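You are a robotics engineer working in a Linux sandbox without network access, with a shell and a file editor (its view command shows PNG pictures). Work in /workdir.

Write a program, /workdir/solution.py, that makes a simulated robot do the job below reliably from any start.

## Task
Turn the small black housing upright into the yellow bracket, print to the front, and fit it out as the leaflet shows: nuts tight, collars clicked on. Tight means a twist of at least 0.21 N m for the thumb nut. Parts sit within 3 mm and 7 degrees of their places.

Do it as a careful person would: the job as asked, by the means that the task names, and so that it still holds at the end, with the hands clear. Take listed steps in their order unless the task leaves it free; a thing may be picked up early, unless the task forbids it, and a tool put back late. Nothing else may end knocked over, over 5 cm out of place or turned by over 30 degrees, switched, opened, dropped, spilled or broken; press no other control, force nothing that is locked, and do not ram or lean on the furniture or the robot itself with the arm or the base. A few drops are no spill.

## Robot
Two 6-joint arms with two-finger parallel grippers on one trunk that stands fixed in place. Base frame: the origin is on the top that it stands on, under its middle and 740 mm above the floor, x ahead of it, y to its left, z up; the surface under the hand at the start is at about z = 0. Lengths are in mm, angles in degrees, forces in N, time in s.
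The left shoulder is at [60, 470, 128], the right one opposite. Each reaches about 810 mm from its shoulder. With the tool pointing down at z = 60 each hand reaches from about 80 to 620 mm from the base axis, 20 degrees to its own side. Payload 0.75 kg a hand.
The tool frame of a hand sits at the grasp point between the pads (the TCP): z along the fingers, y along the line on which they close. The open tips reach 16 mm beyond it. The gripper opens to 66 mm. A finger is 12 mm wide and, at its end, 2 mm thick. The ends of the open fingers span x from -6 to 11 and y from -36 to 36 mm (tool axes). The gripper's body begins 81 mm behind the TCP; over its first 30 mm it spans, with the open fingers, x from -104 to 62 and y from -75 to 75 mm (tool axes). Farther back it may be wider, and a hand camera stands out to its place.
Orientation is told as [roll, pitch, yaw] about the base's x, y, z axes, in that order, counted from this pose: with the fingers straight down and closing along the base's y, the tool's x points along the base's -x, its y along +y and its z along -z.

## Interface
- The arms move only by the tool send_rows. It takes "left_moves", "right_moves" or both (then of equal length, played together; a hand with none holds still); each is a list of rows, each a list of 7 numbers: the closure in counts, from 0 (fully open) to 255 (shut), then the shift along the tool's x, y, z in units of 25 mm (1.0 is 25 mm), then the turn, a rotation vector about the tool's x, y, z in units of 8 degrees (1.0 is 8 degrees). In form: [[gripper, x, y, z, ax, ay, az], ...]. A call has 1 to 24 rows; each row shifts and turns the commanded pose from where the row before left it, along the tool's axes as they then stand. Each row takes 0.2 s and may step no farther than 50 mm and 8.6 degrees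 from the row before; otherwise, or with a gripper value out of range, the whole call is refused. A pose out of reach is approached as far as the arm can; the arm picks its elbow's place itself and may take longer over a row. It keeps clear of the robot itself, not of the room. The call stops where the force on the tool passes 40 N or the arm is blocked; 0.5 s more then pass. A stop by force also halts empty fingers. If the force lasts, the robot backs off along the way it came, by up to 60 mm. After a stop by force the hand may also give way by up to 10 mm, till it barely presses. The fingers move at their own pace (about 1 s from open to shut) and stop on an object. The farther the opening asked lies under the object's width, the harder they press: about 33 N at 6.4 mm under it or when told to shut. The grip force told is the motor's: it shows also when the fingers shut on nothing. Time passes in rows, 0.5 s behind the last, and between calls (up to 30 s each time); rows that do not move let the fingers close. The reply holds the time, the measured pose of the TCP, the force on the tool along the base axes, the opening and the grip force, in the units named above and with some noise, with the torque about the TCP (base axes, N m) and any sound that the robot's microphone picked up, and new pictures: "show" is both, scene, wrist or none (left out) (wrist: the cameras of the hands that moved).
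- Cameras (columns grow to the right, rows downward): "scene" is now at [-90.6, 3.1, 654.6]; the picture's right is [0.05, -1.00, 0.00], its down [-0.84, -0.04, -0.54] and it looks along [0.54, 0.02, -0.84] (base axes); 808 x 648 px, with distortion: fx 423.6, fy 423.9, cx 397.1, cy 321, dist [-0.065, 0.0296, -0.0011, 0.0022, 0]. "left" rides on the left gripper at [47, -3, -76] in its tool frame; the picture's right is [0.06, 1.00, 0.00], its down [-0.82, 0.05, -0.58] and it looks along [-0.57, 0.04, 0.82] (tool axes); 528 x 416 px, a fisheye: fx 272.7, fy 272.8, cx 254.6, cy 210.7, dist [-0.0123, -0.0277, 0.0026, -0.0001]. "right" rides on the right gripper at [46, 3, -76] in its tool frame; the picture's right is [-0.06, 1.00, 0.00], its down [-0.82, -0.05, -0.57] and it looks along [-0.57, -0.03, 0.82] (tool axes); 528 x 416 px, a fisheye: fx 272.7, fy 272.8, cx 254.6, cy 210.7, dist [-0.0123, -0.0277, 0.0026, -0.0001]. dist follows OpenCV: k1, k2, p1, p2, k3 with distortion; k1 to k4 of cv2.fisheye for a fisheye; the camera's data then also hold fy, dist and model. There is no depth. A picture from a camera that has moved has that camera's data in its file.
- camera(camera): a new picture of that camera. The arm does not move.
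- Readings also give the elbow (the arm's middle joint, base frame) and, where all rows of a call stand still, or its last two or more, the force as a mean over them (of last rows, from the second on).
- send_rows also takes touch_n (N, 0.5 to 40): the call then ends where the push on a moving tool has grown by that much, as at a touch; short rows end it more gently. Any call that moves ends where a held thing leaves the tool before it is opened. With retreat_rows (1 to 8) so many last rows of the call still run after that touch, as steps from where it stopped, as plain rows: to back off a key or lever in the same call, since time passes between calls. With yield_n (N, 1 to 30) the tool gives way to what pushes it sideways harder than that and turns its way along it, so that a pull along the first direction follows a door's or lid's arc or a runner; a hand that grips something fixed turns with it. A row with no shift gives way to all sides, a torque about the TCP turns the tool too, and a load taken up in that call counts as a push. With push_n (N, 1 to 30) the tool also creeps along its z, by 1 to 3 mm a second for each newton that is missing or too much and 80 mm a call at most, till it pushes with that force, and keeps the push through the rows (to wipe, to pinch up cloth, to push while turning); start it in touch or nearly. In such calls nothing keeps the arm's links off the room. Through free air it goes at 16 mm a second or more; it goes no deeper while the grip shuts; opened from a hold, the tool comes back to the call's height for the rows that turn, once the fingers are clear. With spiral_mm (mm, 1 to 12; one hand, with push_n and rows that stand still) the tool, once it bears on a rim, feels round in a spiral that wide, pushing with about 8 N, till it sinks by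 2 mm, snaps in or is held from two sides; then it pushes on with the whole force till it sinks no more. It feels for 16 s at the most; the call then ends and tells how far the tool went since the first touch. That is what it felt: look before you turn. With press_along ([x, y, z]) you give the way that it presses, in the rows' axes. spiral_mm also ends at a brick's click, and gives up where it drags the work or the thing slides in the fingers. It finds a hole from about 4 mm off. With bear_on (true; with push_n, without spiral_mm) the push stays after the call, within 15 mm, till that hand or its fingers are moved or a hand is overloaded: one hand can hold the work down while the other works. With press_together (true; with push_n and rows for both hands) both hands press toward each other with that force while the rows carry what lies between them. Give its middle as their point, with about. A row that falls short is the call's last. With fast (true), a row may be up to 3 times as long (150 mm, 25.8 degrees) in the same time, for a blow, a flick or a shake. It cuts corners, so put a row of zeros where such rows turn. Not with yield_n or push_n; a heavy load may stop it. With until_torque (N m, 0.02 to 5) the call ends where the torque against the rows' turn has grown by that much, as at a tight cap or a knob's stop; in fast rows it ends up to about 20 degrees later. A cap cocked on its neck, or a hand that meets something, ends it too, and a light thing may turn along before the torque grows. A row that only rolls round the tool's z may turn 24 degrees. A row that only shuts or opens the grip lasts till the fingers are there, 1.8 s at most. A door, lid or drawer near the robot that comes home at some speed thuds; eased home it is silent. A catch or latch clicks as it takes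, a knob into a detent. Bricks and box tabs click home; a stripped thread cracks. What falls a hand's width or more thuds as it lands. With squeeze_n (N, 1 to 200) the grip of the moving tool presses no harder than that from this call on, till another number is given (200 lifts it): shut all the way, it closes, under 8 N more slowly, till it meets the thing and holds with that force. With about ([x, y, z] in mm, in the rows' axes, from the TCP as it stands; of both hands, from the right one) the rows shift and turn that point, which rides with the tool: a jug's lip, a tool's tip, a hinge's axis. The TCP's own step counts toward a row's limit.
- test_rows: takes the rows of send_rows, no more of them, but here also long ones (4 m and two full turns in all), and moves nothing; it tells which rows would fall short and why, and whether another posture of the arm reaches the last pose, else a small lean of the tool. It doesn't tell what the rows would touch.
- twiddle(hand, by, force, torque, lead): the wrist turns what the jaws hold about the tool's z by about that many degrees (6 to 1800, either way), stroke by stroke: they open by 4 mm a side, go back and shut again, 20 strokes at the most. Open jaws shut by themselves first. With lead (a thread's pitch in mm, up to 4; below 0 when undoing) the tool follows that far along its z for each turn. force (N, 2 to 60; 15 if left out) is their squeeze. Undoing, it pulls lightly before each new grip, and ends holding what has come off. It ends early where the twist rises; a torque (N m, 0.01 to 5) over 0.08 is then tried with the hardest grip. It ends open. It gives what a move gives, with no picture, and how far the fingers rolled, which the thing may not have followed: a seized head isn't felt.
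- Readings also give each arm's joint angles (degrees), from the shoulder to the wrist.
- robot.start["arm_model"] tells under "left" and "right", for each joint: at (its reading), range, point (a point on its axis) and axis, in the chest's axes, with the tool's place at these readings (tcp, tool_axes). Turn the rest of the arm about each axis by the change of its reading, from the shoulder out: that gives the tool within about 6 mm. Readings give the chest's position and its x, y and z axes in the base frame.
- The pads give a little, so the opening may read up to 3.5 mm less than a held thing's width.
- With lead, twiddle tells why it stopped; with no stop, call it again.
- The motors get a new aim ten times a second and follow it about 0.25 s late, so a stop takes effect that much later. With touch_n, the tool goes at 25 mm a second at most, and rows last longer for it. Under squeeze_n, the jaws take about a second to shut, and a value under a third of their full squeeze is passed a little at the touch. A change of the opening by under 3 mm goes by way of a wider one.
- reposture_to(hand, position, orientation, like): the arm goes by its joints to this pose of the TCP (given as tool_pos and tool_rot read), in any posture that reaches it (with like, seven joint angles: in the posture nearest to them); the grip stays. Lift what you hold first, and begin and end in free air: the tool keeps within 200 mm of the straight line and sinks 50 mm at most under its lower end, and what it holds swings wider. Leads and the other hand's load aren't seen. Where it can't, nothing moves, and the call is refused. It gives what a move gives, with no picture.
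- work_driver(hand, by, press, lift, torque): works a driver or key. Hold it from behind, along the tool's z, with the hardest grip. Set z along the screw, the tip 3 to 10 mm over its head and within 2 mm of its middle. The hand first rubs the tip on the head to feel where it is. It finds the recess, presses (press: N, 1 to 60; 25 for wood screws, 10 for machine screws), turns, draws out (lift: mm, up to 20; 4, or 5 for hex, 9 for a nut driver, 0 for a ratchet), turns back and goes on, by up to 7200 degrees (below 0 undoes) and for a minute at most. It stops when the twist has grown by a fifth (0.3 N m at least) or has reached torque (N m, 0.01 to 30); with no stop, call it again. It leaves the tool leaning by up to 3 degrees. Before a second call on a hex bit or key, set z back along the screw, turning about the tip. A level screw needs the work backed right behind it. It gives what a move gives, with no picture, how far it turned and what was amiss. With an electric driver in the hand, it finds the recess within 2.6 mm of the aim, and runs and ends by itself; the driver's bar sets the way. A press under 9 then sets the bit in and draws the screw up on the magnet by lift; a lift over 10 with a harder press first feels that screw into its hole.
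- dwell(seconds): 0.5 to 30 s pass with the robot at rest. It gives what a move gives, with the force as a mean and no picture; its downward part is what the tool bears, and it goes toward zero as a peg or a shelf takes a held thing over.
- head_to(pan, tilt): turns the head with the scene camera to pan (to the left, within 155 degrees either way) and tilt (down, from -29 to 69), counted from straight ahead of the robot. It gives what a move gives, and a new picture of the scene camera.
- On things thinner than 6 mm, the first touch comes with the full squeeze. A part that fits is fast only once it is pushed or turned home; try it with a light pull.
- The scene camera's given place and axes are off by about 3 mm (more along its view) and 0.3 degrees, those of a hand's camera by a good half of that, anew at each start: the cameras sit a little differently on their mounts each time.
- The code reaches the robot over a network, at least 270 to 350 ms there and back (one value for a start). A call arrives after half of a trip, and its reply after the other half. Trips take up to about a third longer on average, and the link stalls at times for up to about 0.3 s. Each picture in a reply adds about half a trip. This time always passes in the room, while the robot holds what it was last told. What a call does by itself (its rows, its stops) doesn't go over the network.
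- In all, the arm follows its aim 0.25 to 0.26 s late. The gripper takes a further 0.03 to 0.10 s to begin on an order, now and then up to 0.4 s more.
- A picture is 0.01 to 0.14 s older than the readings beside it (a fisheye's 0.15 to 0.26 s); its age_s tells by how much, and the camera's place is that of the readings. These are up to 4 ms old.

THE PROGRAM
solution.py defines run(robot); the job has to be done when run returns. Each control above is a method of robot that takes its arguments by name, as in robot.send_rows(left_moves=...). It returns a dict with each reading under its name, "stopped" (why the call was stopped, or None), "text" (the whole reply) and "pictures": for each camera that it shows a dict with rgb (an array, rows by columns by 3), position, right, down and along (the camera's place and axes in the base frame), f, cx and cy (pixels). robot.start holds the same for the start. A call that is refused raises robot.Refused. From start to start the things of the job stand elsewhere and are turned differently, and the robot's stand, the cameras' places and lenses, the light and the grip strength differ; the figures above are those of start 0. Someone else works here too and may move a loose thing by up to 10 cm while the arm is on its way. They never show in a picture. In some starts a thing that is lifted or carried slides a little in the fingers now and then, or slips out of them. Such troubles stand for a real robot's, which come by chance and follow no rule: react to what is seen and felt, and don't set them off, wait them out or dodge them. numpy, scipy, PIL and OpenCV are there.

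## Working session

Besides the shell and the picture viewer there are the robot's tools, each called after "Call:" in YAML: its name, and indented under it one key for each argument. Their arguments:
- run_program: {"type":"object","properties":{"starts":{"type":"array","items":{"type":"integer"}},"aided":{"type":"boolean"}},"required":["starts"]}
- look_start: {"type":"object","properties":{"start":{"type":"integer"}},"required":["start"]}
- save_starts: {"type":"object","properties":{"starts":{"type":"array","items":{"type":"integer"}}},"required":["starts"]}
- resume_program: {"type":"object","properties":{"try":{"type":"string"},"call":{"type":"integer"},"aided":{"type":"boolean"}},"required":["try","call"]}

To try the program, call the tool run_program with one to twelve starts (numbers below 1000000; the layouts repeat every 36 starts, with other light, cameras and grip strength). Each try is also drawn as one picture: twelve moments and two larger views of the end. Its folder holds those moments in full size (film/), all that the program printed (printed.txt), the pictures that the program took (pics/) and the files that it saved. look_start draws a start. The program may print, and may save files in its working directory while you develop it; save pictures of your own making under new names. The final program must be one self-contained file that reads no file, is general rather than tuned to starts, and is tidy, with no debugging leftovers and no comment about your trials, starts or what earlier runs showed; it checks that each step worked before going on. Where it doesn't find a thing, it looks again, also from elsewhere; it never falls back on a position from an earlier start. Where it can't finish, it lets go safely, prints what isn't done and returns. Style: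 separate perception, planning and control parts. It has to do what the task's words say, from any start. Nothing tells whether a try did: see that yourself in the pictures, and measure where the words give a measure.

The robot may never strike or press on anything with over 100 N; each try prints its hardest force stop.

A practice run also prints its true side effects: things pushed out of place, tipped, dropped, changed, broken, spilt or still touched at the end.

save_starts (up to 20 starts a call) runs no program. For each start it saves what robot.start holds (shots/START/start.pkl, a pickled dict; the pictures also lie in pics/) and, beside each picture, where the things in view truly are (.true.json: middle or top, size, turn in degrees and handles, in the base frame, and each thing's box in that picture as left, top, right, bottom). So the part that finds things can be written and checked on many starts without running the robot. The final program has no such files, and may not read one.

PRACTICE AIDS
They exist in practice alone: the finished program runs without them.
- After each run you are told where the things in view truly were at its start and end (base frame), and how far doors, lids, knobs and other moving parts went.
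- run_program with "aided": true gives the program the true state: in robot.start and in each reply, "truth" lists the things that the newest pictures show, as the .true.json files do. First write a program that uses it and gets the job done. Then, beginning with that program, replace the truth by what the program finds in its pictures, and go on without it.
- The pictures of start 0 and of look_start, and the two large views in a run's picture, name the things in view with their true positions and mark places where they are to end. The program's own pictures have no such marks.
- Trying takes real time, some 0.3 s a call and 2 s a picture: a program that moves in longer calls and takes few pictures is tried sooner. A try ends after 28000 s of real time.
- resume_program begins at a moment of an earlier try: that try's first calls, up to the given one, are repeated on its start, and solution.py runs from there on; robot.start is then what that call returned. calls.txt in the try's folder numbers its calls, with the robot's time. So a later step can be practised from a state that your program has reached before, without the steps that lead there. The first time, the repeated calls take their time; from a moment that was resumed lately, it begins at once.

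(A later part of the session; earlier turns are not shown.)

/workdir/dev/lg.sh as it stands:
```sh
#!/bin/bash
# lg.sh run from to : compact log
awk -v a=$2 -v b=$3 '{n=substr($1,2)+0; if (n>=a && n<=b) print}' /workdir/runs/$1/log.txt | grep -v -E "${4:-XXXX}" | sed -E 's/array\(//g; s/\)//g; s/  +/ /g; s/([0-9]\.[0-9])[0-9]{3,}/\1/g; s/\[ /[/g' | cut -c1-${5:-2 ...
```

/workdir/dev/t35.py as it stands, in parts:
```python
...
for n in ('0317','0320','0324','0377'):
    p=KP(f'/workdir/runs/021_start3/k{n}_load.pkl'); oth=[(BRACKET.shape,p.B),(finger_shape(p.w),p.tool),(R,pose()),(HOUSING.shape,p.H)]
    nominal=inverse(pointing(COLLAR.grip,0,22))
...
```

```bash
cd /workdir/dev; ./lg.sh 027_start111 478 640 'patch|SURVEY' 170 | head -120
```

```text
[478] lower 0 [-0.5 -0.9 -0.9] [-0.2 0.1 0.1]
[480] closed 19.5 [0.4 0.9 1.2 0.1 -0.1 0.1]
[484] localise 0.98 130 [0.4 1. 0.8 -0.2 0. 0. ]
[484] load 0.78 [0.9 0.2 0.5] [0. -2. -0.]
[484] seat 0.73 56 [0.6 -0.7 0. -0. -0. -0. ]
[485] lower 32 [0. 0.2 -5.4] [-0.3 0.3 0.3]
[486] lower 26 [0.7 -0.1 0.5] [0. 0.6 0.2]
[488] localise 1.0 139 [-0.3 0.7 -0.2 -0.1 -0. 0. ]
[488] load 0.79 [0.2 -0. 2.4] [0.2 -1.4 0. ]
[488] seat 0.71 52 [0.7 -0.7 0. 0. -0. 0.1]
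[489] lower 10 [-1.1 -0.4 2.8] [-0.3 -0.1 -0.2]
[490] lower 4 [1.6 -0.6 0.1] [0.3 -0.3 -0.3]
[492] tip 0.0 [-3.3 1.7 -0.4] F [1.6, 4.3, 5.8]
[493] tip 0.0 [-1.2 0.8 -0.2] F [2.9, 6.9, 4.8]
[494] tip 0.0 [2.6 0.1 -0.5] F [3.0, 8.0, 5.2]
[495] tipped 0.0 [6.8 -1.1 -0.8] F [2.2, 7.7, 4.8]
[498] lower 10 [1.1 -0.4 -0.5] [0.2 -0. 0. ]
[499] lower 4 [0.2 0.5 1.4] [-0.3 -0. 0.1]
[500] tip 1.8 [-1.7 1.1 -0.8] F [-2.4, -3.9, -2.3]
[501] tip 1.8 [-1.2 1.7 -1.1] F [0.2, 2.2, 3.2]
[502] tip 1.8 [1.7 0.7 -1.5] F [1.0, 6.3, 5.8]
[503] tipped 1.8 [6.5 -1. -4.3] F [0.9, 8.3, 2.8]
[506] lower 10 [1.9 0. -0.4] [0. 0.2 0.1]
[507] lower 4 [-0.3 0.3 -2.1] [-0.1 0.7 0.1]
[509] tip -1.8 [-3.4 -2.3 -2.1] F [-1.7, -3.2, 2.0]
[510] tip -1.8 [-1.3 -2.5 -2. ] F [1.9, 1.9, 1.2]
[511] tip -1.8 [1.3 -2.4 -3.4] F [3.5, 4.4, 5.1]
[512] tipped -1.8 [6.7 -2.1 -7. ] F [4.0, 7.0, 3.6]
[514] NOT IN short spout
[518] localise 0.99 125 [0.2 -0.2 0.2 0.1 0.1 -0. ]
[518] load 0.84 [-1.7 0.1 0.4] [-0.1 -14.5 0. ]
[521] localise 1.0 163 [0.7 0.3 -0. 0.2 -0. 0.2]
[521] load 0.81 [0. -0. 0.] [0.2 -0.1 0.1]
[521] seat 0.93 14 [0.8 0.2 0. -0. -0. 0. ]
[522] lower 32 [-0.3 0.9 5.8] [0.1 -0.5 0.1]
[523] lower 26 [-1.2 0.6 -3.7] [-0.3 0.2 -0.2]
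[525] localise 1.0 160 [-0.9 -0.9 0.3 0.3 -0.2 0.1]
[525] load 0.81 [-0. 0. -0.] [0.1 -0.4 0. ]
[525] seat 0.87 37 [0.7 -0.5 0. 0. -0. -0.3]
[526] lower 10 [-0.6 0.2 0.7] [-0.3 0.3 -0. ]
[527] lower 4 [-0.2 -0.9 0.7] [-0.1 -0.2 0.3]
[529] tip 0.0 [-2.3 0.4 1. ] F [0.7, 2.1, 2.7]
[530] tip 0.0 [-0.5 0. 1.1] F [3.3, 8.3, 5.4]
[531] tip 0.0 [4.1 -1. 1.1] F [3.1, 8.2, 4.0]
[532] tipped 0.0 [8.6 -1.1 1.1] F [2.9, 8.7, 4.0]
[535] lower 10 [0.5 -0.2 4.3] [0.3 -0.6 0.1]
[536] lower 4 [0.7 1. 0. ] [-0.1 -0.1 0. ]
[538] tip 1.8 [-3. 2.2 0.7] F [-2.8, -1.5, 2.3]
[539] tip 1.8 [-1. 1.4 0.4] F [1.3, 7.0, 8.9]
[540] tip 1.8 [0.9 1.3 -0.1] F [2.3, 7.0, 5.4]
[541] tipped 1.8 [7.3 -1.2 -2.9] F [0.7, 7.6, 4.2]
[544] lower 10 [1.9 -0.3 -1.4] [-0.1 0.3 0.1]
[545] lower 4 [0. 0.7 -4.5] [0.2 0.3 0.2]
[546] tip -1.8 [-3.2 -2.1 -0.6] F [3.4, 6.1, 5.2]
[547] tip -1.8 [0.5 -2.1 -1.5] F [4.0, 7.9, 4.3]
[548] tip -1.8 [5.6 -2.2 -3.7] F [2.4, 6.4, 2.1]
[549] tipped -1.8 [7.1 -2.3 -5.9] F [4.7, 11.0, 3.9]
[553] lower 1.8 [0.1 0.1 3.7] [0.5 -1.3 0.1]
[553] feel 0 [0.1 0.1 5.6] F [-1.3, -4.8, 13.4]
[555] lower 1.1 [0.1 0. 3.7] [-0.2 -0.2 -0. ]
[555] feel 1 [0.1 0. 4.9] F [-1.2, -4.9, 10.5]
[557] lower 0.8 [0.4 -0.4 3.8] [0.2 0.7 0. ]
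[557] feel 2 [-0.2 0.1 4.6] F [1.9, 2.0, 12.8]
[559] lower 0.3 [-0.8 1.3 4. ] [-0. -0.4 -0.1]
[559] feel 3 [-0.7 0.2 4.4] F [5.6, 13.8, 5.3]
[561] lower 0.9 [-1.1 -1. 4.1] [-0.1 0.5 -0.2]
[561] feel 4 [-0.3 0.1 5. ] F [-2.1, -1.0, 4.0]
[563] lower 0.9 [0.7 0.5 4.3] [0.1 -0.5 0. ]
[563] feel 5 [-0.8 0.2 5.3] F [7.9, 12.9, 0.7]
[565] lower 9.7 [-1.6 -0.1 1.8] [-0. -0.1 -0. ]
[565] feel 6 [-0.1 -1. 11.5] F [-4.4, -6.4, 0.8]
[566] lower 6.0 [-1.8 0.5 1.8] [-0.2 0.1 -0.1]
[566] feel 6 [-0.3 -0.4 7.9] F [-1.2, 2.0, 3.9]
[567] lower 0.8 [-1.6 0.8 4.6] [-0.2 0.2 -0.1]
[567] feel 6 [-0.1 -0.2 5.5] F [-0.1, 3.9, 9.8]
[569] lower 1.8 [0.1 -1.8 3.7] [0.3 -0.1 0.3]
[569] feel 7 [-0.4 0.1 5.5] F [2.6, 5.3, 4.6]
[571] lower 3.6 [0.2 1.6 4.5] [-0. -0.8 -0.2]
[571] feel 8 [-0.8 -0.2 8.2] F [4.0, 10.9, 2.6]
[573] lower 9.4 [-1.5 0. 2.1] [-0.1 0.1 -0.2]
[573] feel 9 [0.6 0.8 11.6] F [-3.5, -0.8, 6.0]
[574] lower 6.1 [-1.7 -0.3 5. ] [-0.1 0.2 -0.2]
[574] feel 9 [0.4 0.5 11.1] F [-2.3, 1.5, 14.6]
[576] lower 9.8 [1.2 -0.9 2. ] [-0. -0.2 0.2]
[576] feel 10 [-1. 0. 11.8] F [4.4, 7.8, 3.2]
[577] lower 6.3 [1.2 -0.7 5.3] [0.1 -0.8 0.2]
[577] feel 10 [-1. 0.2 11.7] F [3.6, 5.8, 4.6]
[579] lower 11.7 [0.7 0.2 2.9] [0.1 -0.3 0.1]
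[579] feel 11 [1.8 -2.1 14.6] F [1.0, 5.1, 14.9]
[581] lower 14.0 [-0.2 0. 0.2] [0. 0.5 -0. ]
[581] feel 12 [0.6 2.6 14.3] F [0.6, 1.9, 3.0]
[582] lower 8.7 [-0.4 -0.3 3.3] [-0.1 0.5 0.1]
[582] feel 12 [0.4 2.2 12.1] F [1.6, 4.1, 14.8]
[583] lower 5.0 [-0.1 -0.6 6.8] [0. -0. 0.1]
[583] feel 12 [0.7 1.9 11.9] F [3.0, 3.1, 16.7]
[585] lower 14.8 [0.3 1.1 5.1] [0.1 -1.3 0.1]
[585] feel 13 [-2.1 -0.3 19.9] F [2.0, 3.9, 0.4]
[587] NOT IN short spout
[591] localise 0.99 162 [-0.3 -0.9 0.4 0.2 -0.1 0.1]
[591] load 0.78 [-2.1 -0.1 -0.5] [0.2 -13.3 0.1]
[591] TROUBLE fit the short spout there is no clear route
[594] localise 0.0 0 [0. 0. 0. 0. 0. 0.]
[594] load 0.93 [-0.2 0. 0.2] [0. 0.3 0. ]
[595] lower 14 [0.3 -0.7 0.1] [0.3 -0.3 -0.3]
[596] lower 6 [0.3 -0. -0.9] [0.3 -0.1 -0.1]
[598] down [0.5 -1.8 -1.3 -0.4 -0.2 0. ] [-0.1, 2.5, 8.2]
[605] PLAN short spout [70.5 -161.8 0. ] [('right', [105., -12., 0.], [254.8, -30.5, 116.8], 6]
[608] localise 0.99 88 [0.3 -1.5 0.8 -0.1 -0.1 0.2]
[608] silhouettes [0.93]
[608] edges [(0.89, 126, [-0. , -0.4, -0.7, 0.3, -0. , -0. ]]
[608] measure hose spout [-0. 1. -0.7 0.3 -0. -0. ]
[609] lower 12 [0.3 0.6 1.6] [0. 0.2 0. ]
[610] lower 4 [-0.5 0.2 0.2] [0.2 -0.1 0.2]
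[611] lower 0 [-1. 0. -0.4] [-0.4 0. -0.3]
[613] closed 19.8 [0.8 -0.1 0.5 0. -0.2 -0.2]
[617] localise 0.96 142 [0.2 1.3 0.7 -0.4 0.2 -0. ]
[617] load 0.73 [1.1 0. 0.6] [-0.1 -0.4 0. ]
[617] seat 0.89 48 [-0.2 -0.1 -0.1 -0. 0. 0.1]
[618] lower 32 [1.8 0.2 -7.6] [0.2 0.8 -0.2]
[619] lower 26 [0.2 0.3 -5.5] [0.2 0.8 -0.1]
```

```bash
cd /workdir/runs; for d in 02[3-7]_start*; do [ -f $d/log.txt ] && grep -E "TASK fit the (spring|slider|short spout|tall spout)|tipped|NOT IN" $d/log.txt | awk -v d=$d '/TASK/{printf "\n%s %s %s:", d, $5, ($6=="t"?"":$6)} /tipped/{s=$0; sub(/.*tipped/,"",s); sub(/F.*/,"",s); gsub(/  +/," ",s); printf "%s", s} /NOT IN/{printf " NOTIN"}'; done
```

```text
 NOTIN NOTIN NOTIN NOTIN
025_start73 spring : NOTIN
025_start73 slider : 0.0 [-2.1 0.7 -8.2] 
025_start73 short spout: 0.0 [ 1.9 -0.8 -7.4] 
025_start73 tall spout: 0.0 [ -0.7 1.4 -10.1] 
025_start74 spring :
025_start74 slider : 0.0 [ 4.5 2.1 -2. ] 
025_start74 short spout: 0.0 [ 0.3 -0.9 -9.4] 
025_start74 tall spout: 0.0 [ 1. -0.5 -11.4] 
025_start75 spring :
025_start75 slider :
027_start111 spring : 0.0 [ -0.5 -0.2 -13. ] 
027_start111 slider : 0.0 [ 1.5 -1.2 -3.7] 
027_start111 short spout: 0.0 [ 6.8 -1.1 -0.8]  1.8 [ 6.5 -1. -4.3]  -1.8 [ 6.7 -2.1 -7. ]  NOTIN 0.0 [ 8.6 -1.1 1.1]  1.8 [ 7.3 -1.2 -2.9]  -1.8 [ 7.1 -2.3 -5.9]  NOTIN 0.0 [ 1.2 -0.7 -8.3] 
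027_start111 tall spout: 0.0 [ -1.8 -0.5 -13.2] 
027_start76 spring : 0.0 [ 9.3 -0.6 0.6]  1.8 [5.4 0.7 0.3]  -1.8 [ 9.7 -2.3 0.1]  NOTIN 0.0 [ -3.4 -0.1 -10.8] 
027_start76 slider : 0.0 [-1.8 -0.1 -6.9] 
027_start76 short spout: 0.0 [ -2.7 -1.6 -10.3] 
027_start76 tall spout: 0.0 [ -2.6 -0.3 -11.9] 
027_start77 spring : 0.0 [-1. -0.6 -7.2] 
027_start77 slider : 0.0 [-1.1 0.2 -5.7] 
027_start77 short spout: 0.0 [-1. -0.6 -6.9] 
027_start77 tall spout: 0.0 [-1.5 0.3 -8. ] 
```

```bash
cd /workdir/dev; cat t44.py; cat t43.py; cat src/20_vision.py src/30_calib.py
```

```text
exec(open('t43.py').read().split("if __name__")[0])
def log(*a): pass
ims=[]
for a in sys.argv[1:]:
    if '_' in a: run=a; continue
    p=KP(sorted(glob.glob(f'/workdir/runs/{run}/k{int(a[:-1]):04d}*'))[0]); m=TALL_MOUTH if a[-1]=='t' else SHORT_MOUTH
    own=[(finger_shape(p.w),p.tool),(KINDS[p.kind].shape,p.thing)]
    H=Thing(HOUSING,p.fitted[0][1]); oth=own+[(BRACKET.shape,p.B)]+[(KINDS[k].shape,f) for k,f in p.fitted[1:]]
    f=fit_seat(p,H,m,oth); print(a,round(f.score,2),f.count,f.step, (inverse(p.B)@H.pose)[:3,3],turn_vector(H.pose[:3,:3]))
    c=p.project(carry(H.pose,m)).round(); c=np.clip(c,[55,55],[470,360])
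    box=(c[0]-55,c[1]-55,c[0]+55,c[1]+55)
    ims.append(np.vstack([draw(p,[],sc=4,box=box,gamma=.55),draw(p,[([(HOUSING.shape.around(m,38),f.motion@H.pose)],oth),(own[1:],own[:1])],sc=4,box=box,gamma=.55)]))
cv2.imwrite('v.jpg',np.hstack(ims))
exec(open('pre.py').read())
KINDS={k.name:k for k in PARTS}
def ov(p,sc=1.2,box=None):
    own=[(finger_shape(p.w),p.tool)]; me=[(KINDS[p.kind].shape,p.thing)] if hasattr(p,'kind') else []
    fx=[(BRACKET.shape,p.B)]+[(KINDS[k].shape,f) for k,f in getattr(p,'fitted',[])]
    im=draw(p,([(me,own+fx)] if me else [])+[(fx,own+me)],sc=sc,gamma=.7,box=box)
    cv2.putText(im,p.name,(5,18),0,.6,(255,255,255),2); return im
if __name__=='__main__':
    ims=[]
    for a in sys.argv[1:]:
        if '_' in a: run=a; continue
        p=KP(sorted(glob.glob(f'/workdir/runs/{run}/k{int(a):04d}*'))[0])
        ims.append(ov(p) if p.fisheye else cv2.resize(p.rgb[:,:,::-1],(634,499),interpolation=cv2.INTER_AREA))
    while len(ims)%3 and len(ims)>3: ims.append(0*ims[0])
    cv2.imwrite('v.jpg',np.vstack([np.hstack(ims[i:i+3]) for i in range(0,len(ims),3)]))
# ======================================================================================
# Perception
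# ======================================================================================

def tone(rgb):
    """Brightness, redness and yellowness."""
    r, g, b = np.moveaxis(np.asarray(rgb, np.float32), -1, 0)
    total = (r + g + b + 30) / 3
    return np.stack([total / 300, (r - g) / total, (0.3 * r + 0.7 * g - b) / total], -1)


PAINT = np.array(list(COLOURS.values()), float)
SHINY = [SURFACE['steel'], SURFACE['steel side'], SURFACE['brass']]


class Picture:
    """A camera picture with its lens and its pose."""

    def __init__(self, data):
        self.rgb = np.asarray(data['rgb'])
        left, _, right = np.linalg.svd(np.column_stack([data['right'], data['down'], data['along']]))
        self.pose = pose(data['position'], left @ right)
        self.focal = np.array([data['f'], data.get('fy', data['f'])])
        self.middle = np.array([data['cx'], data['cy']])
        self.k = np.r_[data.get('dist', ()), np.zeros(5)]
        self.fisheye = data.get('model') == 'fisheye'
        self.smooth = cv2.GaussianBlur(self.rgb.astype(np.float32), (0, 0), 0.6)
        self.tone = tone(self.smooth)

    def project(self, points):
        local = carry(inverse(self.pose), points)
        k = self.k
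        if self.fisheye:
            off_axis = np.hypot(local[..., 0], local[..., 1]) + 1e-9
            angle = np.minimum(np.arctan2(off_axis, local[..., 2]), 1.5)
            return local[..., :2] * (angle * self._bulge(angle) / off_axis)[..., None] * self.focal + self.middle
        return self._distort(local[..., :2] / np.maximum(local[..., 2:], 1.0)) * self.focal + self.middle

    def _bulge(self, angle):
        return np.polyval([*self.k[3::-1], 1.0], angle ** 2)

    def _distort(self, flat):
        k1, k2, p1, p2, k3 = self.k[:5]
        x, y = flat[..., 0], flat[..., 1]
        r2 = x * x + y * y
        gain = 1 + r2 * (k1 + r2 * (k2 + r2 * k3))
        return np.stack([x * gain + 2 * p1 * x * y + p2 * (r2 + 2 * x * x),
                         y * gain + p1 * (r2 + 2 * y * y) + 2 * p2 * x * y], -1)

    def rays(self, pixels):
        seen = (np.asarray(pixels, float) - self.middle) / self.focal
        if self.fisheye:
            radius = np.linalg.norm(seen, axis=-1, keepdims=True) + 1e-9
            angle = radius
            for _ in range(12):
                angle = np.minimum(radius / self._bulge(angle), 1.5)
            local = np.concatenate([seen / radius * np.sin(angle), np.cos(angle)], -1)
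        else:
            flat = seen
            for _ in range(8):
                flat = flat + seen - self._distort(flat)
            local = unit(np.concatenate([flat, np.ones_like(flat[..., :1])], -1))
        return local @ self.pose[:3, :3].T

    def on_plane(self, pixels, height):
        rays, eye = self.rays(pixels), self.pose[:3, 3]
        return eye + rays * ((height - eye[2]) / rays[..., 2:])

    def shows(self, pixels, margin=4):
        height, width = self.rgb.shape[:2]
        inside = np.all((pixels > margin) & (pixels < np.array([width, height]) - 1 - margin), -1)
        if self.fisheye:
            inside &= np.linalg.norm((pixels - self.middle) / self.focal, axis=-1) < 0.92
        return inside

    @staticmethod
    def sample(image, pixels):
        grid = np.asarray(pixels, np.float32)
        return cv2.remap(image, grid[..., 0], grid[..., 1], cv2.INTER_LINEAR, borderMode=cv2.BORDER_REPLICATE)


def surfaces_met(eye, rays, bodies):
    """The surface that each ray meets first, and the index of its body (-1 for the table)."""
    depth = np.full(len(rays), np.inf)
    surface = np.full(len(rays), SURFACE['table'])
    owner = np.full(len(rays), -1)
    for number, (shape, frame) in enumerate(bodies):
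        origin, local = carry(inverse(frame), eye), rays @ frame[:3, :3]
        for solid in shape.solids:
            index, distance, met = solid.cast(origin, local)
            nearer = distance < depth[index]
            index = index[nearer]
            depth[index], surface[index], owner[index] = distance[nearer], met[nearer], number
    return surface, owner


@dataclass
class Outline:
    """Edge points that should be visible, with their picture normals and the change of tone across them."""
    points: np.ndarray
    normals: np.ndarray
    change: np.ndarray  # direction in which the tone changes across the edge
    gauge: np.ndarray   # weights of red, green and blue that measure this change, 1 when in full
    shiny: np.ndarray   # whether one side is metal, which may be the brighter or the darker
    body: np.ndarray


def visible_outline(picture, bodies, others, clear=3.0):
    """The edges of `bodies` that part two different surfaces, as far as no other body hides them."""
    points = np.vstack([carry(frame, shape.points) for shape, frame in bodies])
    tangents = np.vstack([shape.tangents @ frame[:3, :3].T for shape, frame in bodies])
    body = np.concatenate([np.full(len(shape.points), n) for n, (shape, _) in enumerate(bodies)])
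    pixels = picture.project(points)
    along = picture.project(points + 0.5 * tangents) - pixels
    normals = unit(along) @ np.array([[0.0, 1.0], [-1.0, 0.0]])
    eye, everything = picture.pose[:3, 3], list(bodies) + list(others)

    def probe(index, offsets):
        spots = pixels[index] + np.multiply.outer(offsets, normals[index])
        surface, owner = surfaces_met(eye, picture.rays(spots.reshape(-1, 2)), everything)
        return surface.reshape(len(offsets), -1), owner.reshape(len(offsets), -1)

    keep = np.flatnonzero(picture.shows(pixels) & (np.linalg.norm(along, axis=1) > 0.05))
    close, owner = probe(keep, [-0.03, 0.03])
    parts = (close[0] != close[1]) & np.any(owner == body[keep], 0)
    keep, close = keep[parts], close[:, parts]
    wide, _ = probe(keep, [-1.2, 1.2, -clear, clear])
    plain = np.all(wide[:2] == close, 0)
    plain &= np.all(wide != SURFACE['finger'], 0) | np.any(close == SURFACE['finger'], 0) & (clear == 0)
    keep, close = keep[plain], close[:, plain]
    change = tone(PAINT[close[1]]) - tone(PAINT[close[0]])
    shiny = np.isin(close, SHINY).any(0) & (np.abs(change[:, 0]) < 0.2)
    change[shiny, 0] = 0.12
    middle = PAINT[close].mean(0)
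    gauge = np.einsum('nkc,nc->nk', tone(middle[:, None] + np.eye(3)) - tone(middle)[:, None], unit(change))
    gauge /= np.linalg.norm(change, axis=1, keepdims=True) + 0.1
    return Outline(points[keep], normals[keep], unit(change), gauge, shiny, body[keep])


def edge_strength(picture, outline, spots, span, pick=slice(None)):
    """How much the picture changes at `spots` (point, trial, 2) in the way that each edge should; 1 is in full."""
    def across(image, distance):
        step = distance * outline.normals[pick, None, :]
        return picture.sample(image, spots + step) - picture.sample(image, spots - step)

    shiny = outline.shiny[pick]
    amount = np.einsum('ntc,nc->nt', across(picture.smooth, span), outline.gauge[pick])
    seen = across(picture.tone, max(span, 1.6))
    darker = np.minimum(across(picture.tone[..., 0], span), 0) * shiny[:, None]
    amount -= 1800 * darker * outline.gauge[pick].mean(1, keepdims=True).clip(0)
    seen[shiny, :, 0] = np.abs(seen[shiny, :, 0])
    agreement = np.einsum('ntc,nc->nt', unit(seen), outline.change[pick])
    return np.maximum(amount, 0) * np.clip(2.5 * agreement - 0.75, 0, 1)


def best_shift(picture, outline, reach):
    """The shift of the whole outline, in pixels, that lays it best on the picture's edges."""
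    pick = np.linspace(0, len(outline.points) - 1, min(len(outline.points), 160)).astype(int)
    steps = np.arange(-reach, reach + 0.1, 2.0 if reach > 12 else 1.0)
    shifts = np.stack(np.meshgrid(steps, steps), -1).reshape(-1, 2)
    strength = edge_strength(picture, outline, picture.project(outline.points[pick])[:, None, :] + shifts, 2.5, pick)
    score = (strength / (strength + 0.3)).mean(0)
    return shifts[np.argmax(score * (1 - 0.15 * (shifts ** 2).sum(1) / reach ** 2))]


def nearest_edges(picture, pixels, outline, reach):
    """For each outline point, the offset of its edge along the normal and that edge's weight."""
    offsets = np.arange(-reach - 0.5, reach + 0.6, 0.5)
    spots = pixels[:, None, :] + offsets[:, None] * outline.normals[:, None, :]
    strength = edge_strength(picture, outline, spots, 0.9)
    before, here, after = strength[:, :-2], strength[:, 1:-1], strength[:, 2:]
    quality = ((here >= before) & (here > after)) * here ** 2 / (here ** 2 + 0.1 ** 2)
    best = np.argmax(quality * np.abs(here) ** 0.4 * np.exp(-0.4 * (offsets[1:-1] / reach) ** 2), 1)
    row = np.arange(len(best))
    before, here, after = before[row, best], here[row, best], after[row, best]
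    fine = 0.25 * (after - before) / np.maximum(2 * here - before - after, 1e-6)
    return offsets[1:-1][best] + np.clip(fine, -0.25, 0.25), quality[row, best]


@dataclass
class Fit:
    motion: np.ndarray       # takes the bodies from where they were thought to be to where they are seen
    score: float             # share of the expected edges that the picture shows
    count: int               # number of expected edge points
    information: np.ndarray  # what the edges tell of the shift and turn about the pivot
    evidence: np.ndarray     # the information times the shift and turn that the edges alone would give
    step: np.ndarray         # the motion as a shift and a turn about the pivot


def fit_edges(picture, bodies, others, pivot, spread, search=0, reaches=(6, 4, 2.5, 2), clear=3.0, depth_doubt=0.0, start=np.zeros(6)):
    """Moves the bodies, as one, onto their edges in the picture.

    `spread` is the prior uncertainty (deviations or a covariance) of the shift and turn about `pivot`,
    `search` how many pixels off the bodies may be at first, and `depth_doubt` how well at best their
    apparent size tells their distance.
    """
    pivot = np.asarray(pivot, float)
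    sight = np.r_[depth_doubt * unit(pivot - picture.pose[:3, 3]), 0, 0, 0]
    spread = np.asarray(spread, float)
    prior = np.linalg.inv(spread if spread.ndim == 2 else np.diag(spread ** 2))
    step, information, score, count = start, np.zeros((6, 6)), 0.0, 0
    rough = max(shape.rough for shape, _ in bodies)

    def pixels_and_slopes(points):
        here = picture.project(carry(nudge(step, pivot), points))
        return here, np.stack([(picture.project(carry(nudge(step + 0.01 * axis, pivot), points)) - here) / 0.01
                               for axis in np.eye(6)], -1)

    for reach in ([None] if search else []) + list(reaches):
        motion = nudge(step, pivot)
        outline = visible_outline(picture, [(shape, motion @ frame) for shape, frame in bodies], others, clear)
        count = len(outline.points)
        if count < 10:
            return Fit(motion, 0.0, count, np.zeros((6, 6)), np.zeros(6), step)
        points = carry(inverse(motion), outline.points)
        pixels, slopes = pixels_and_slopes(points)
        if reach is None:
            slopes = slopes.reshape(-1, 6)
            wanted = np.tile(best_shift(picture, outline, search), count)
            step = step + np.linalg.solve(slopes.T @ slopes / count + prior, slopes.T @ wanted / count)
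            continue
        offsets, quality = nearest_edges(picture, pixels, outline, reach)
        slopes = np.einsum('nc,ncp->np', outline.normals, slopes)
        change = np.zeros(6)
        for width in np.geomspace(reach, max(0.6, reach / 5), 6):
            weights = quality / (1 + ((offsets - slopes @ change) / width) ** 2) ** 2
            weights *= min(1.0, 100 / count) / max(0.5, width) ** 2
            information = slopes.T @ (weights[:, None] * slopes)
            change = np.linalg.solve(information + prior, slopes.T @ (weights * offsets) - prior @ step)
        step = step + change
        near = np.abs(offsets - slopes @ change) < 1.2 + rough * np.linalg.norm(slopes[:, :3], axis=1)
        score = float(np.mean(np.minimum(1, 2 * quality) * near))
    soften = np.linalg.inv(np.eye(6) + information @ np.outer(sight, sight))
    information, evidence = soften @ information, soften @ (information + prior) @ step
    step = np.linalg.solve(information + prior, evidence)
    return Fit(nudge(step, pivot), score, count, information, evidence, step)


class PoseError:
    """Kalman filter for how far a tool truly lies from its reading.

    The error is linear in offsets, scale errors and sag of the joints, an offset of the whole arm and one of
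    the tool; the rest is a local term that fades with the distance from the last observation.
    """
    SPREAD = np.r_[0.8, 0.8, 1.0, 2.0, 2.0, 2.0,  [0.5] * 6,  0.2, 0.4, 0.3, 0.6,  3.0, 3.0, 2.0,  1.0, 1.0, 1.0, 0.5, 0.5, 0.5,
                   0.7, 0.7, 0.7, 0.15, 0.15, 0.15]
    USUAL_JOINTS = np.array([60.0, 20.0, 70.0, 0.0, 80.0, 0.0])

    def __init__(self, linkage):
        self.linkage = linkage
        self.state = np.zeros(len(self.SPREAD))
        self.covariance = np.diag(self.SPREAD ** 2)
        self.last_seen = pose()

    def _fading(self, reading):
        step = difference(reading, self.last_seen)
        return np.exp(-np.linalg.norm(step[:3]) / 150 - np.linalg.norm(step[3:]) / 90)

    def _terms(self, reading):
        posture, tcp = self.linkage.posture(reading), reading[:3, 3]
        joints = np.vstack([np.radians(np.cross(posture.axes, tcp - posture.points)).T, posture.axes.T])
        _, shoulder, elbow, wrist = posture.points[:4]
        weights = (((shoulder + elbow) / 2, 8, 1), ((elbow + wrist) / 2, 8, 2), (wrist + 0.35 * (tcp - wrist), 9, 4))
        torques = [sum(np.cross(place - posture.points[j], -weight * UP) @ posture.axes[j] / 1000
                       for place, weight, last in weights if j <= last) for j in range(1, 5)]
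        usual = self.USUAL_JOINTS * [-np.sign(shoulder[1]), 1, 1, 1, 1, 1]
        return np.hstack([joints, joints * np.radians(posture.joints - usual), joints[:, 1:5] * torques, np.eye(6)[:, :3],
                          np.kron(np.eye(2), reading[:3, :3]), np.eye(6)])

    def _carried_to(self, reading):
        keep = np.r_[np.ones(len(self.state) - 6), np.full(6, self._fading(reading))]
        return keep * self.state, self.covariance * np.outer(keep, keep) + np.diag((1 - keep ** 2) * self.SPREAD ** 2)

    def true(self, reading):
        return displaced(reading, self._terms(reading) @ self._carried_to(reading)[0])

    def reading(self, true):
        reading = true
        for _ in range(2):
            reading = displaced(reading, difference(true, self.true(reading)))
        return reading

    def doubt(self, reading):
        """Covariance of the true pose."""
        terms = self._terms(reading)
        return terms @ self._carried_to(reading)[1] @ terms.T

    def learn(self, reading, information, evidence, noise):
        """Takes in that the true pose lies off the estimate by x, where information @ x = evidence."""
        terms = self._terms(reading)
        state, covariance = self._carried_to(reading)
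        soften = np.linalg.inv(np.eye(6) + information @ np.diag(np.square(noise)))
        self.covariance = np.linalg.inv(np.linalg.inv(covariance) + terms.T @ soften @ information @ terms)
        self.state = state + self.covariance @ terms.T @ soften @ evidence
        self.last_seen = reading
```

```bash
cd /workdir/dev; python3 t44.py 027_start111 488s 525s 027_start76 $(ls ../runs/027_start76 | grep load | sed 's/k0*//; s/_load.pkl//' | awk '$1>465 && $1<505{printf "%st ", $1}' | cut -d' ' -f2,4); ./lg.sh 027_start76 468 512 'patch|SURVEY' 150
```

```text
488s 0.71 52 [ 0.75 -0.71  0.03  0.   -0.01  0.1 ] [ 0.2  -0.71 12.  ] [-0.    0.    0.02]
525s 0.87 37 [ 0.75 -0.46  0.05  0.   -0.   -0.32] [ 0.2  -0.71 12.  ] [-0.    0.    0.02]
500t 0.79 22 [-1.16 -1.11 -0.   -0.    0.   -0.17] [ 0.26 -0.8  12.  ] [-0.    0.   -0.03]
[469] localise 0.99 157 [-0.1 -0.2 0.4 0.1 0. -0. ]
[469] load 0.73 [0.1 0. 0. ] [-0. 0.1 0. ]
[469] seat 0.6 21 [-1.3 -0.9 0. -0. 0. -0.1]
[470] lower 10 [-0.4 0.1 -3.1] [0.1 -0.3 -0. ]
[471] lower 4 [0.7 -0.6 0.2] [0.1 -0. 0.2]
[473] tip 0.0 [-0.8 -0.4 0.6] F [-2.0, 2.6, 4.5]
[474] tip 0.0 [-0.6 -0.5 0.6] F [-2.4, 2.4, 3.4]
[475] tip 0.0 [3.9 -1. 0.7] F [-2.0, 1.9, 3.2]
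[476] tipped 0.0 [9.3 -0.6 0.6] F [-2.0, 3.9, 2.4]
[479] lower 10 [0.8 0.4 -2.8] [2. -0. 0.4]
[480] lower 4 [0.7 -0.4 -1.5] [2.2 -0.2 0.6]
[482] tip 1.8 [-4. 1.1 -0.4] F [-1.1, 2.9, 0.0]
[483] tip 1.8 [-3.4 0.4 -0.3] F [-3.3, 3.5, 0.7]
[484] tip 1.8 [0.3 0.8 0.2] F [-1.7, 0.0, 5.1]
[485] tipped 1.8 [5.4 0.7 0.3] F [-2.2, 1.0, 4.1]
[488] lower 10 [1. -0.4 -1.5] [2.6 -0.3 0.9]
[489] lower 4 [0.1 -0.6 -1.1] [2.7 -0.3 0.9]
[491] tip -1.8 [-2.4 -2.1 0.3] F [-0.1, 4.9, -2.4]
[492] tip -1.8 [0.8 -2.5 0.5] F [-0.5, 4.4, -1.6]
[493] tip -1.8 [4.7 -2.6 0.3] F [-0.8, 3.6, -1.6]
[494] tipped -1.8 [9.7 -2.3 0.1] F [0.2, 2.4, -1.0]
[496] NOT IN spring
[500] localise 1.0 162 [-0.3 -0.3 0.3 0.1 0. 0. ]
[500] load 0.78 [0.6 -0. -1. ] [-0. -0.4 -0. ]
[500] seat 0.79 22 [-1.2 -1.1 -0. -0. 0. -0.2]
[501] lower 50 [0.8 0.5 -0.5] [0.3 0.3 -0.1]
[502] lower 44 [0.4 0.7 0.3] [-0.2 0.3 -0.3]
[504] localise 0.98 171 [0.1 -1.1 0.1 0.1 0. 0. ]
[504] load 0.77 [0.5 0. -0.6] [-0. -0.2 -0. ]
[504] seat 0.77 24 [-1.1 -0.9 0. -0. 0. -0.1]
[505] lower 10 [-0.8 0.1 -0.4] [-0. 0. 0.1]
[506] lower 4 [0.2 -0. 0.5] [0.1 0. -0.2]
[507] tip 0.0 [-3.4 -0.1 -10.8] F [-0.2, -1.7, 2.3]
[507] tipped 0.0 [-3.4 -0.1 -10.8] F [-0.2, -1.7, 2.3]
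[511] lower 9.3 [0. 0.1 3.9] [-0.3 -0.2 -0.1]
[511] feel 0 [0. 0.1 13.3] F [-0.1, -6.8, 1.1]
```

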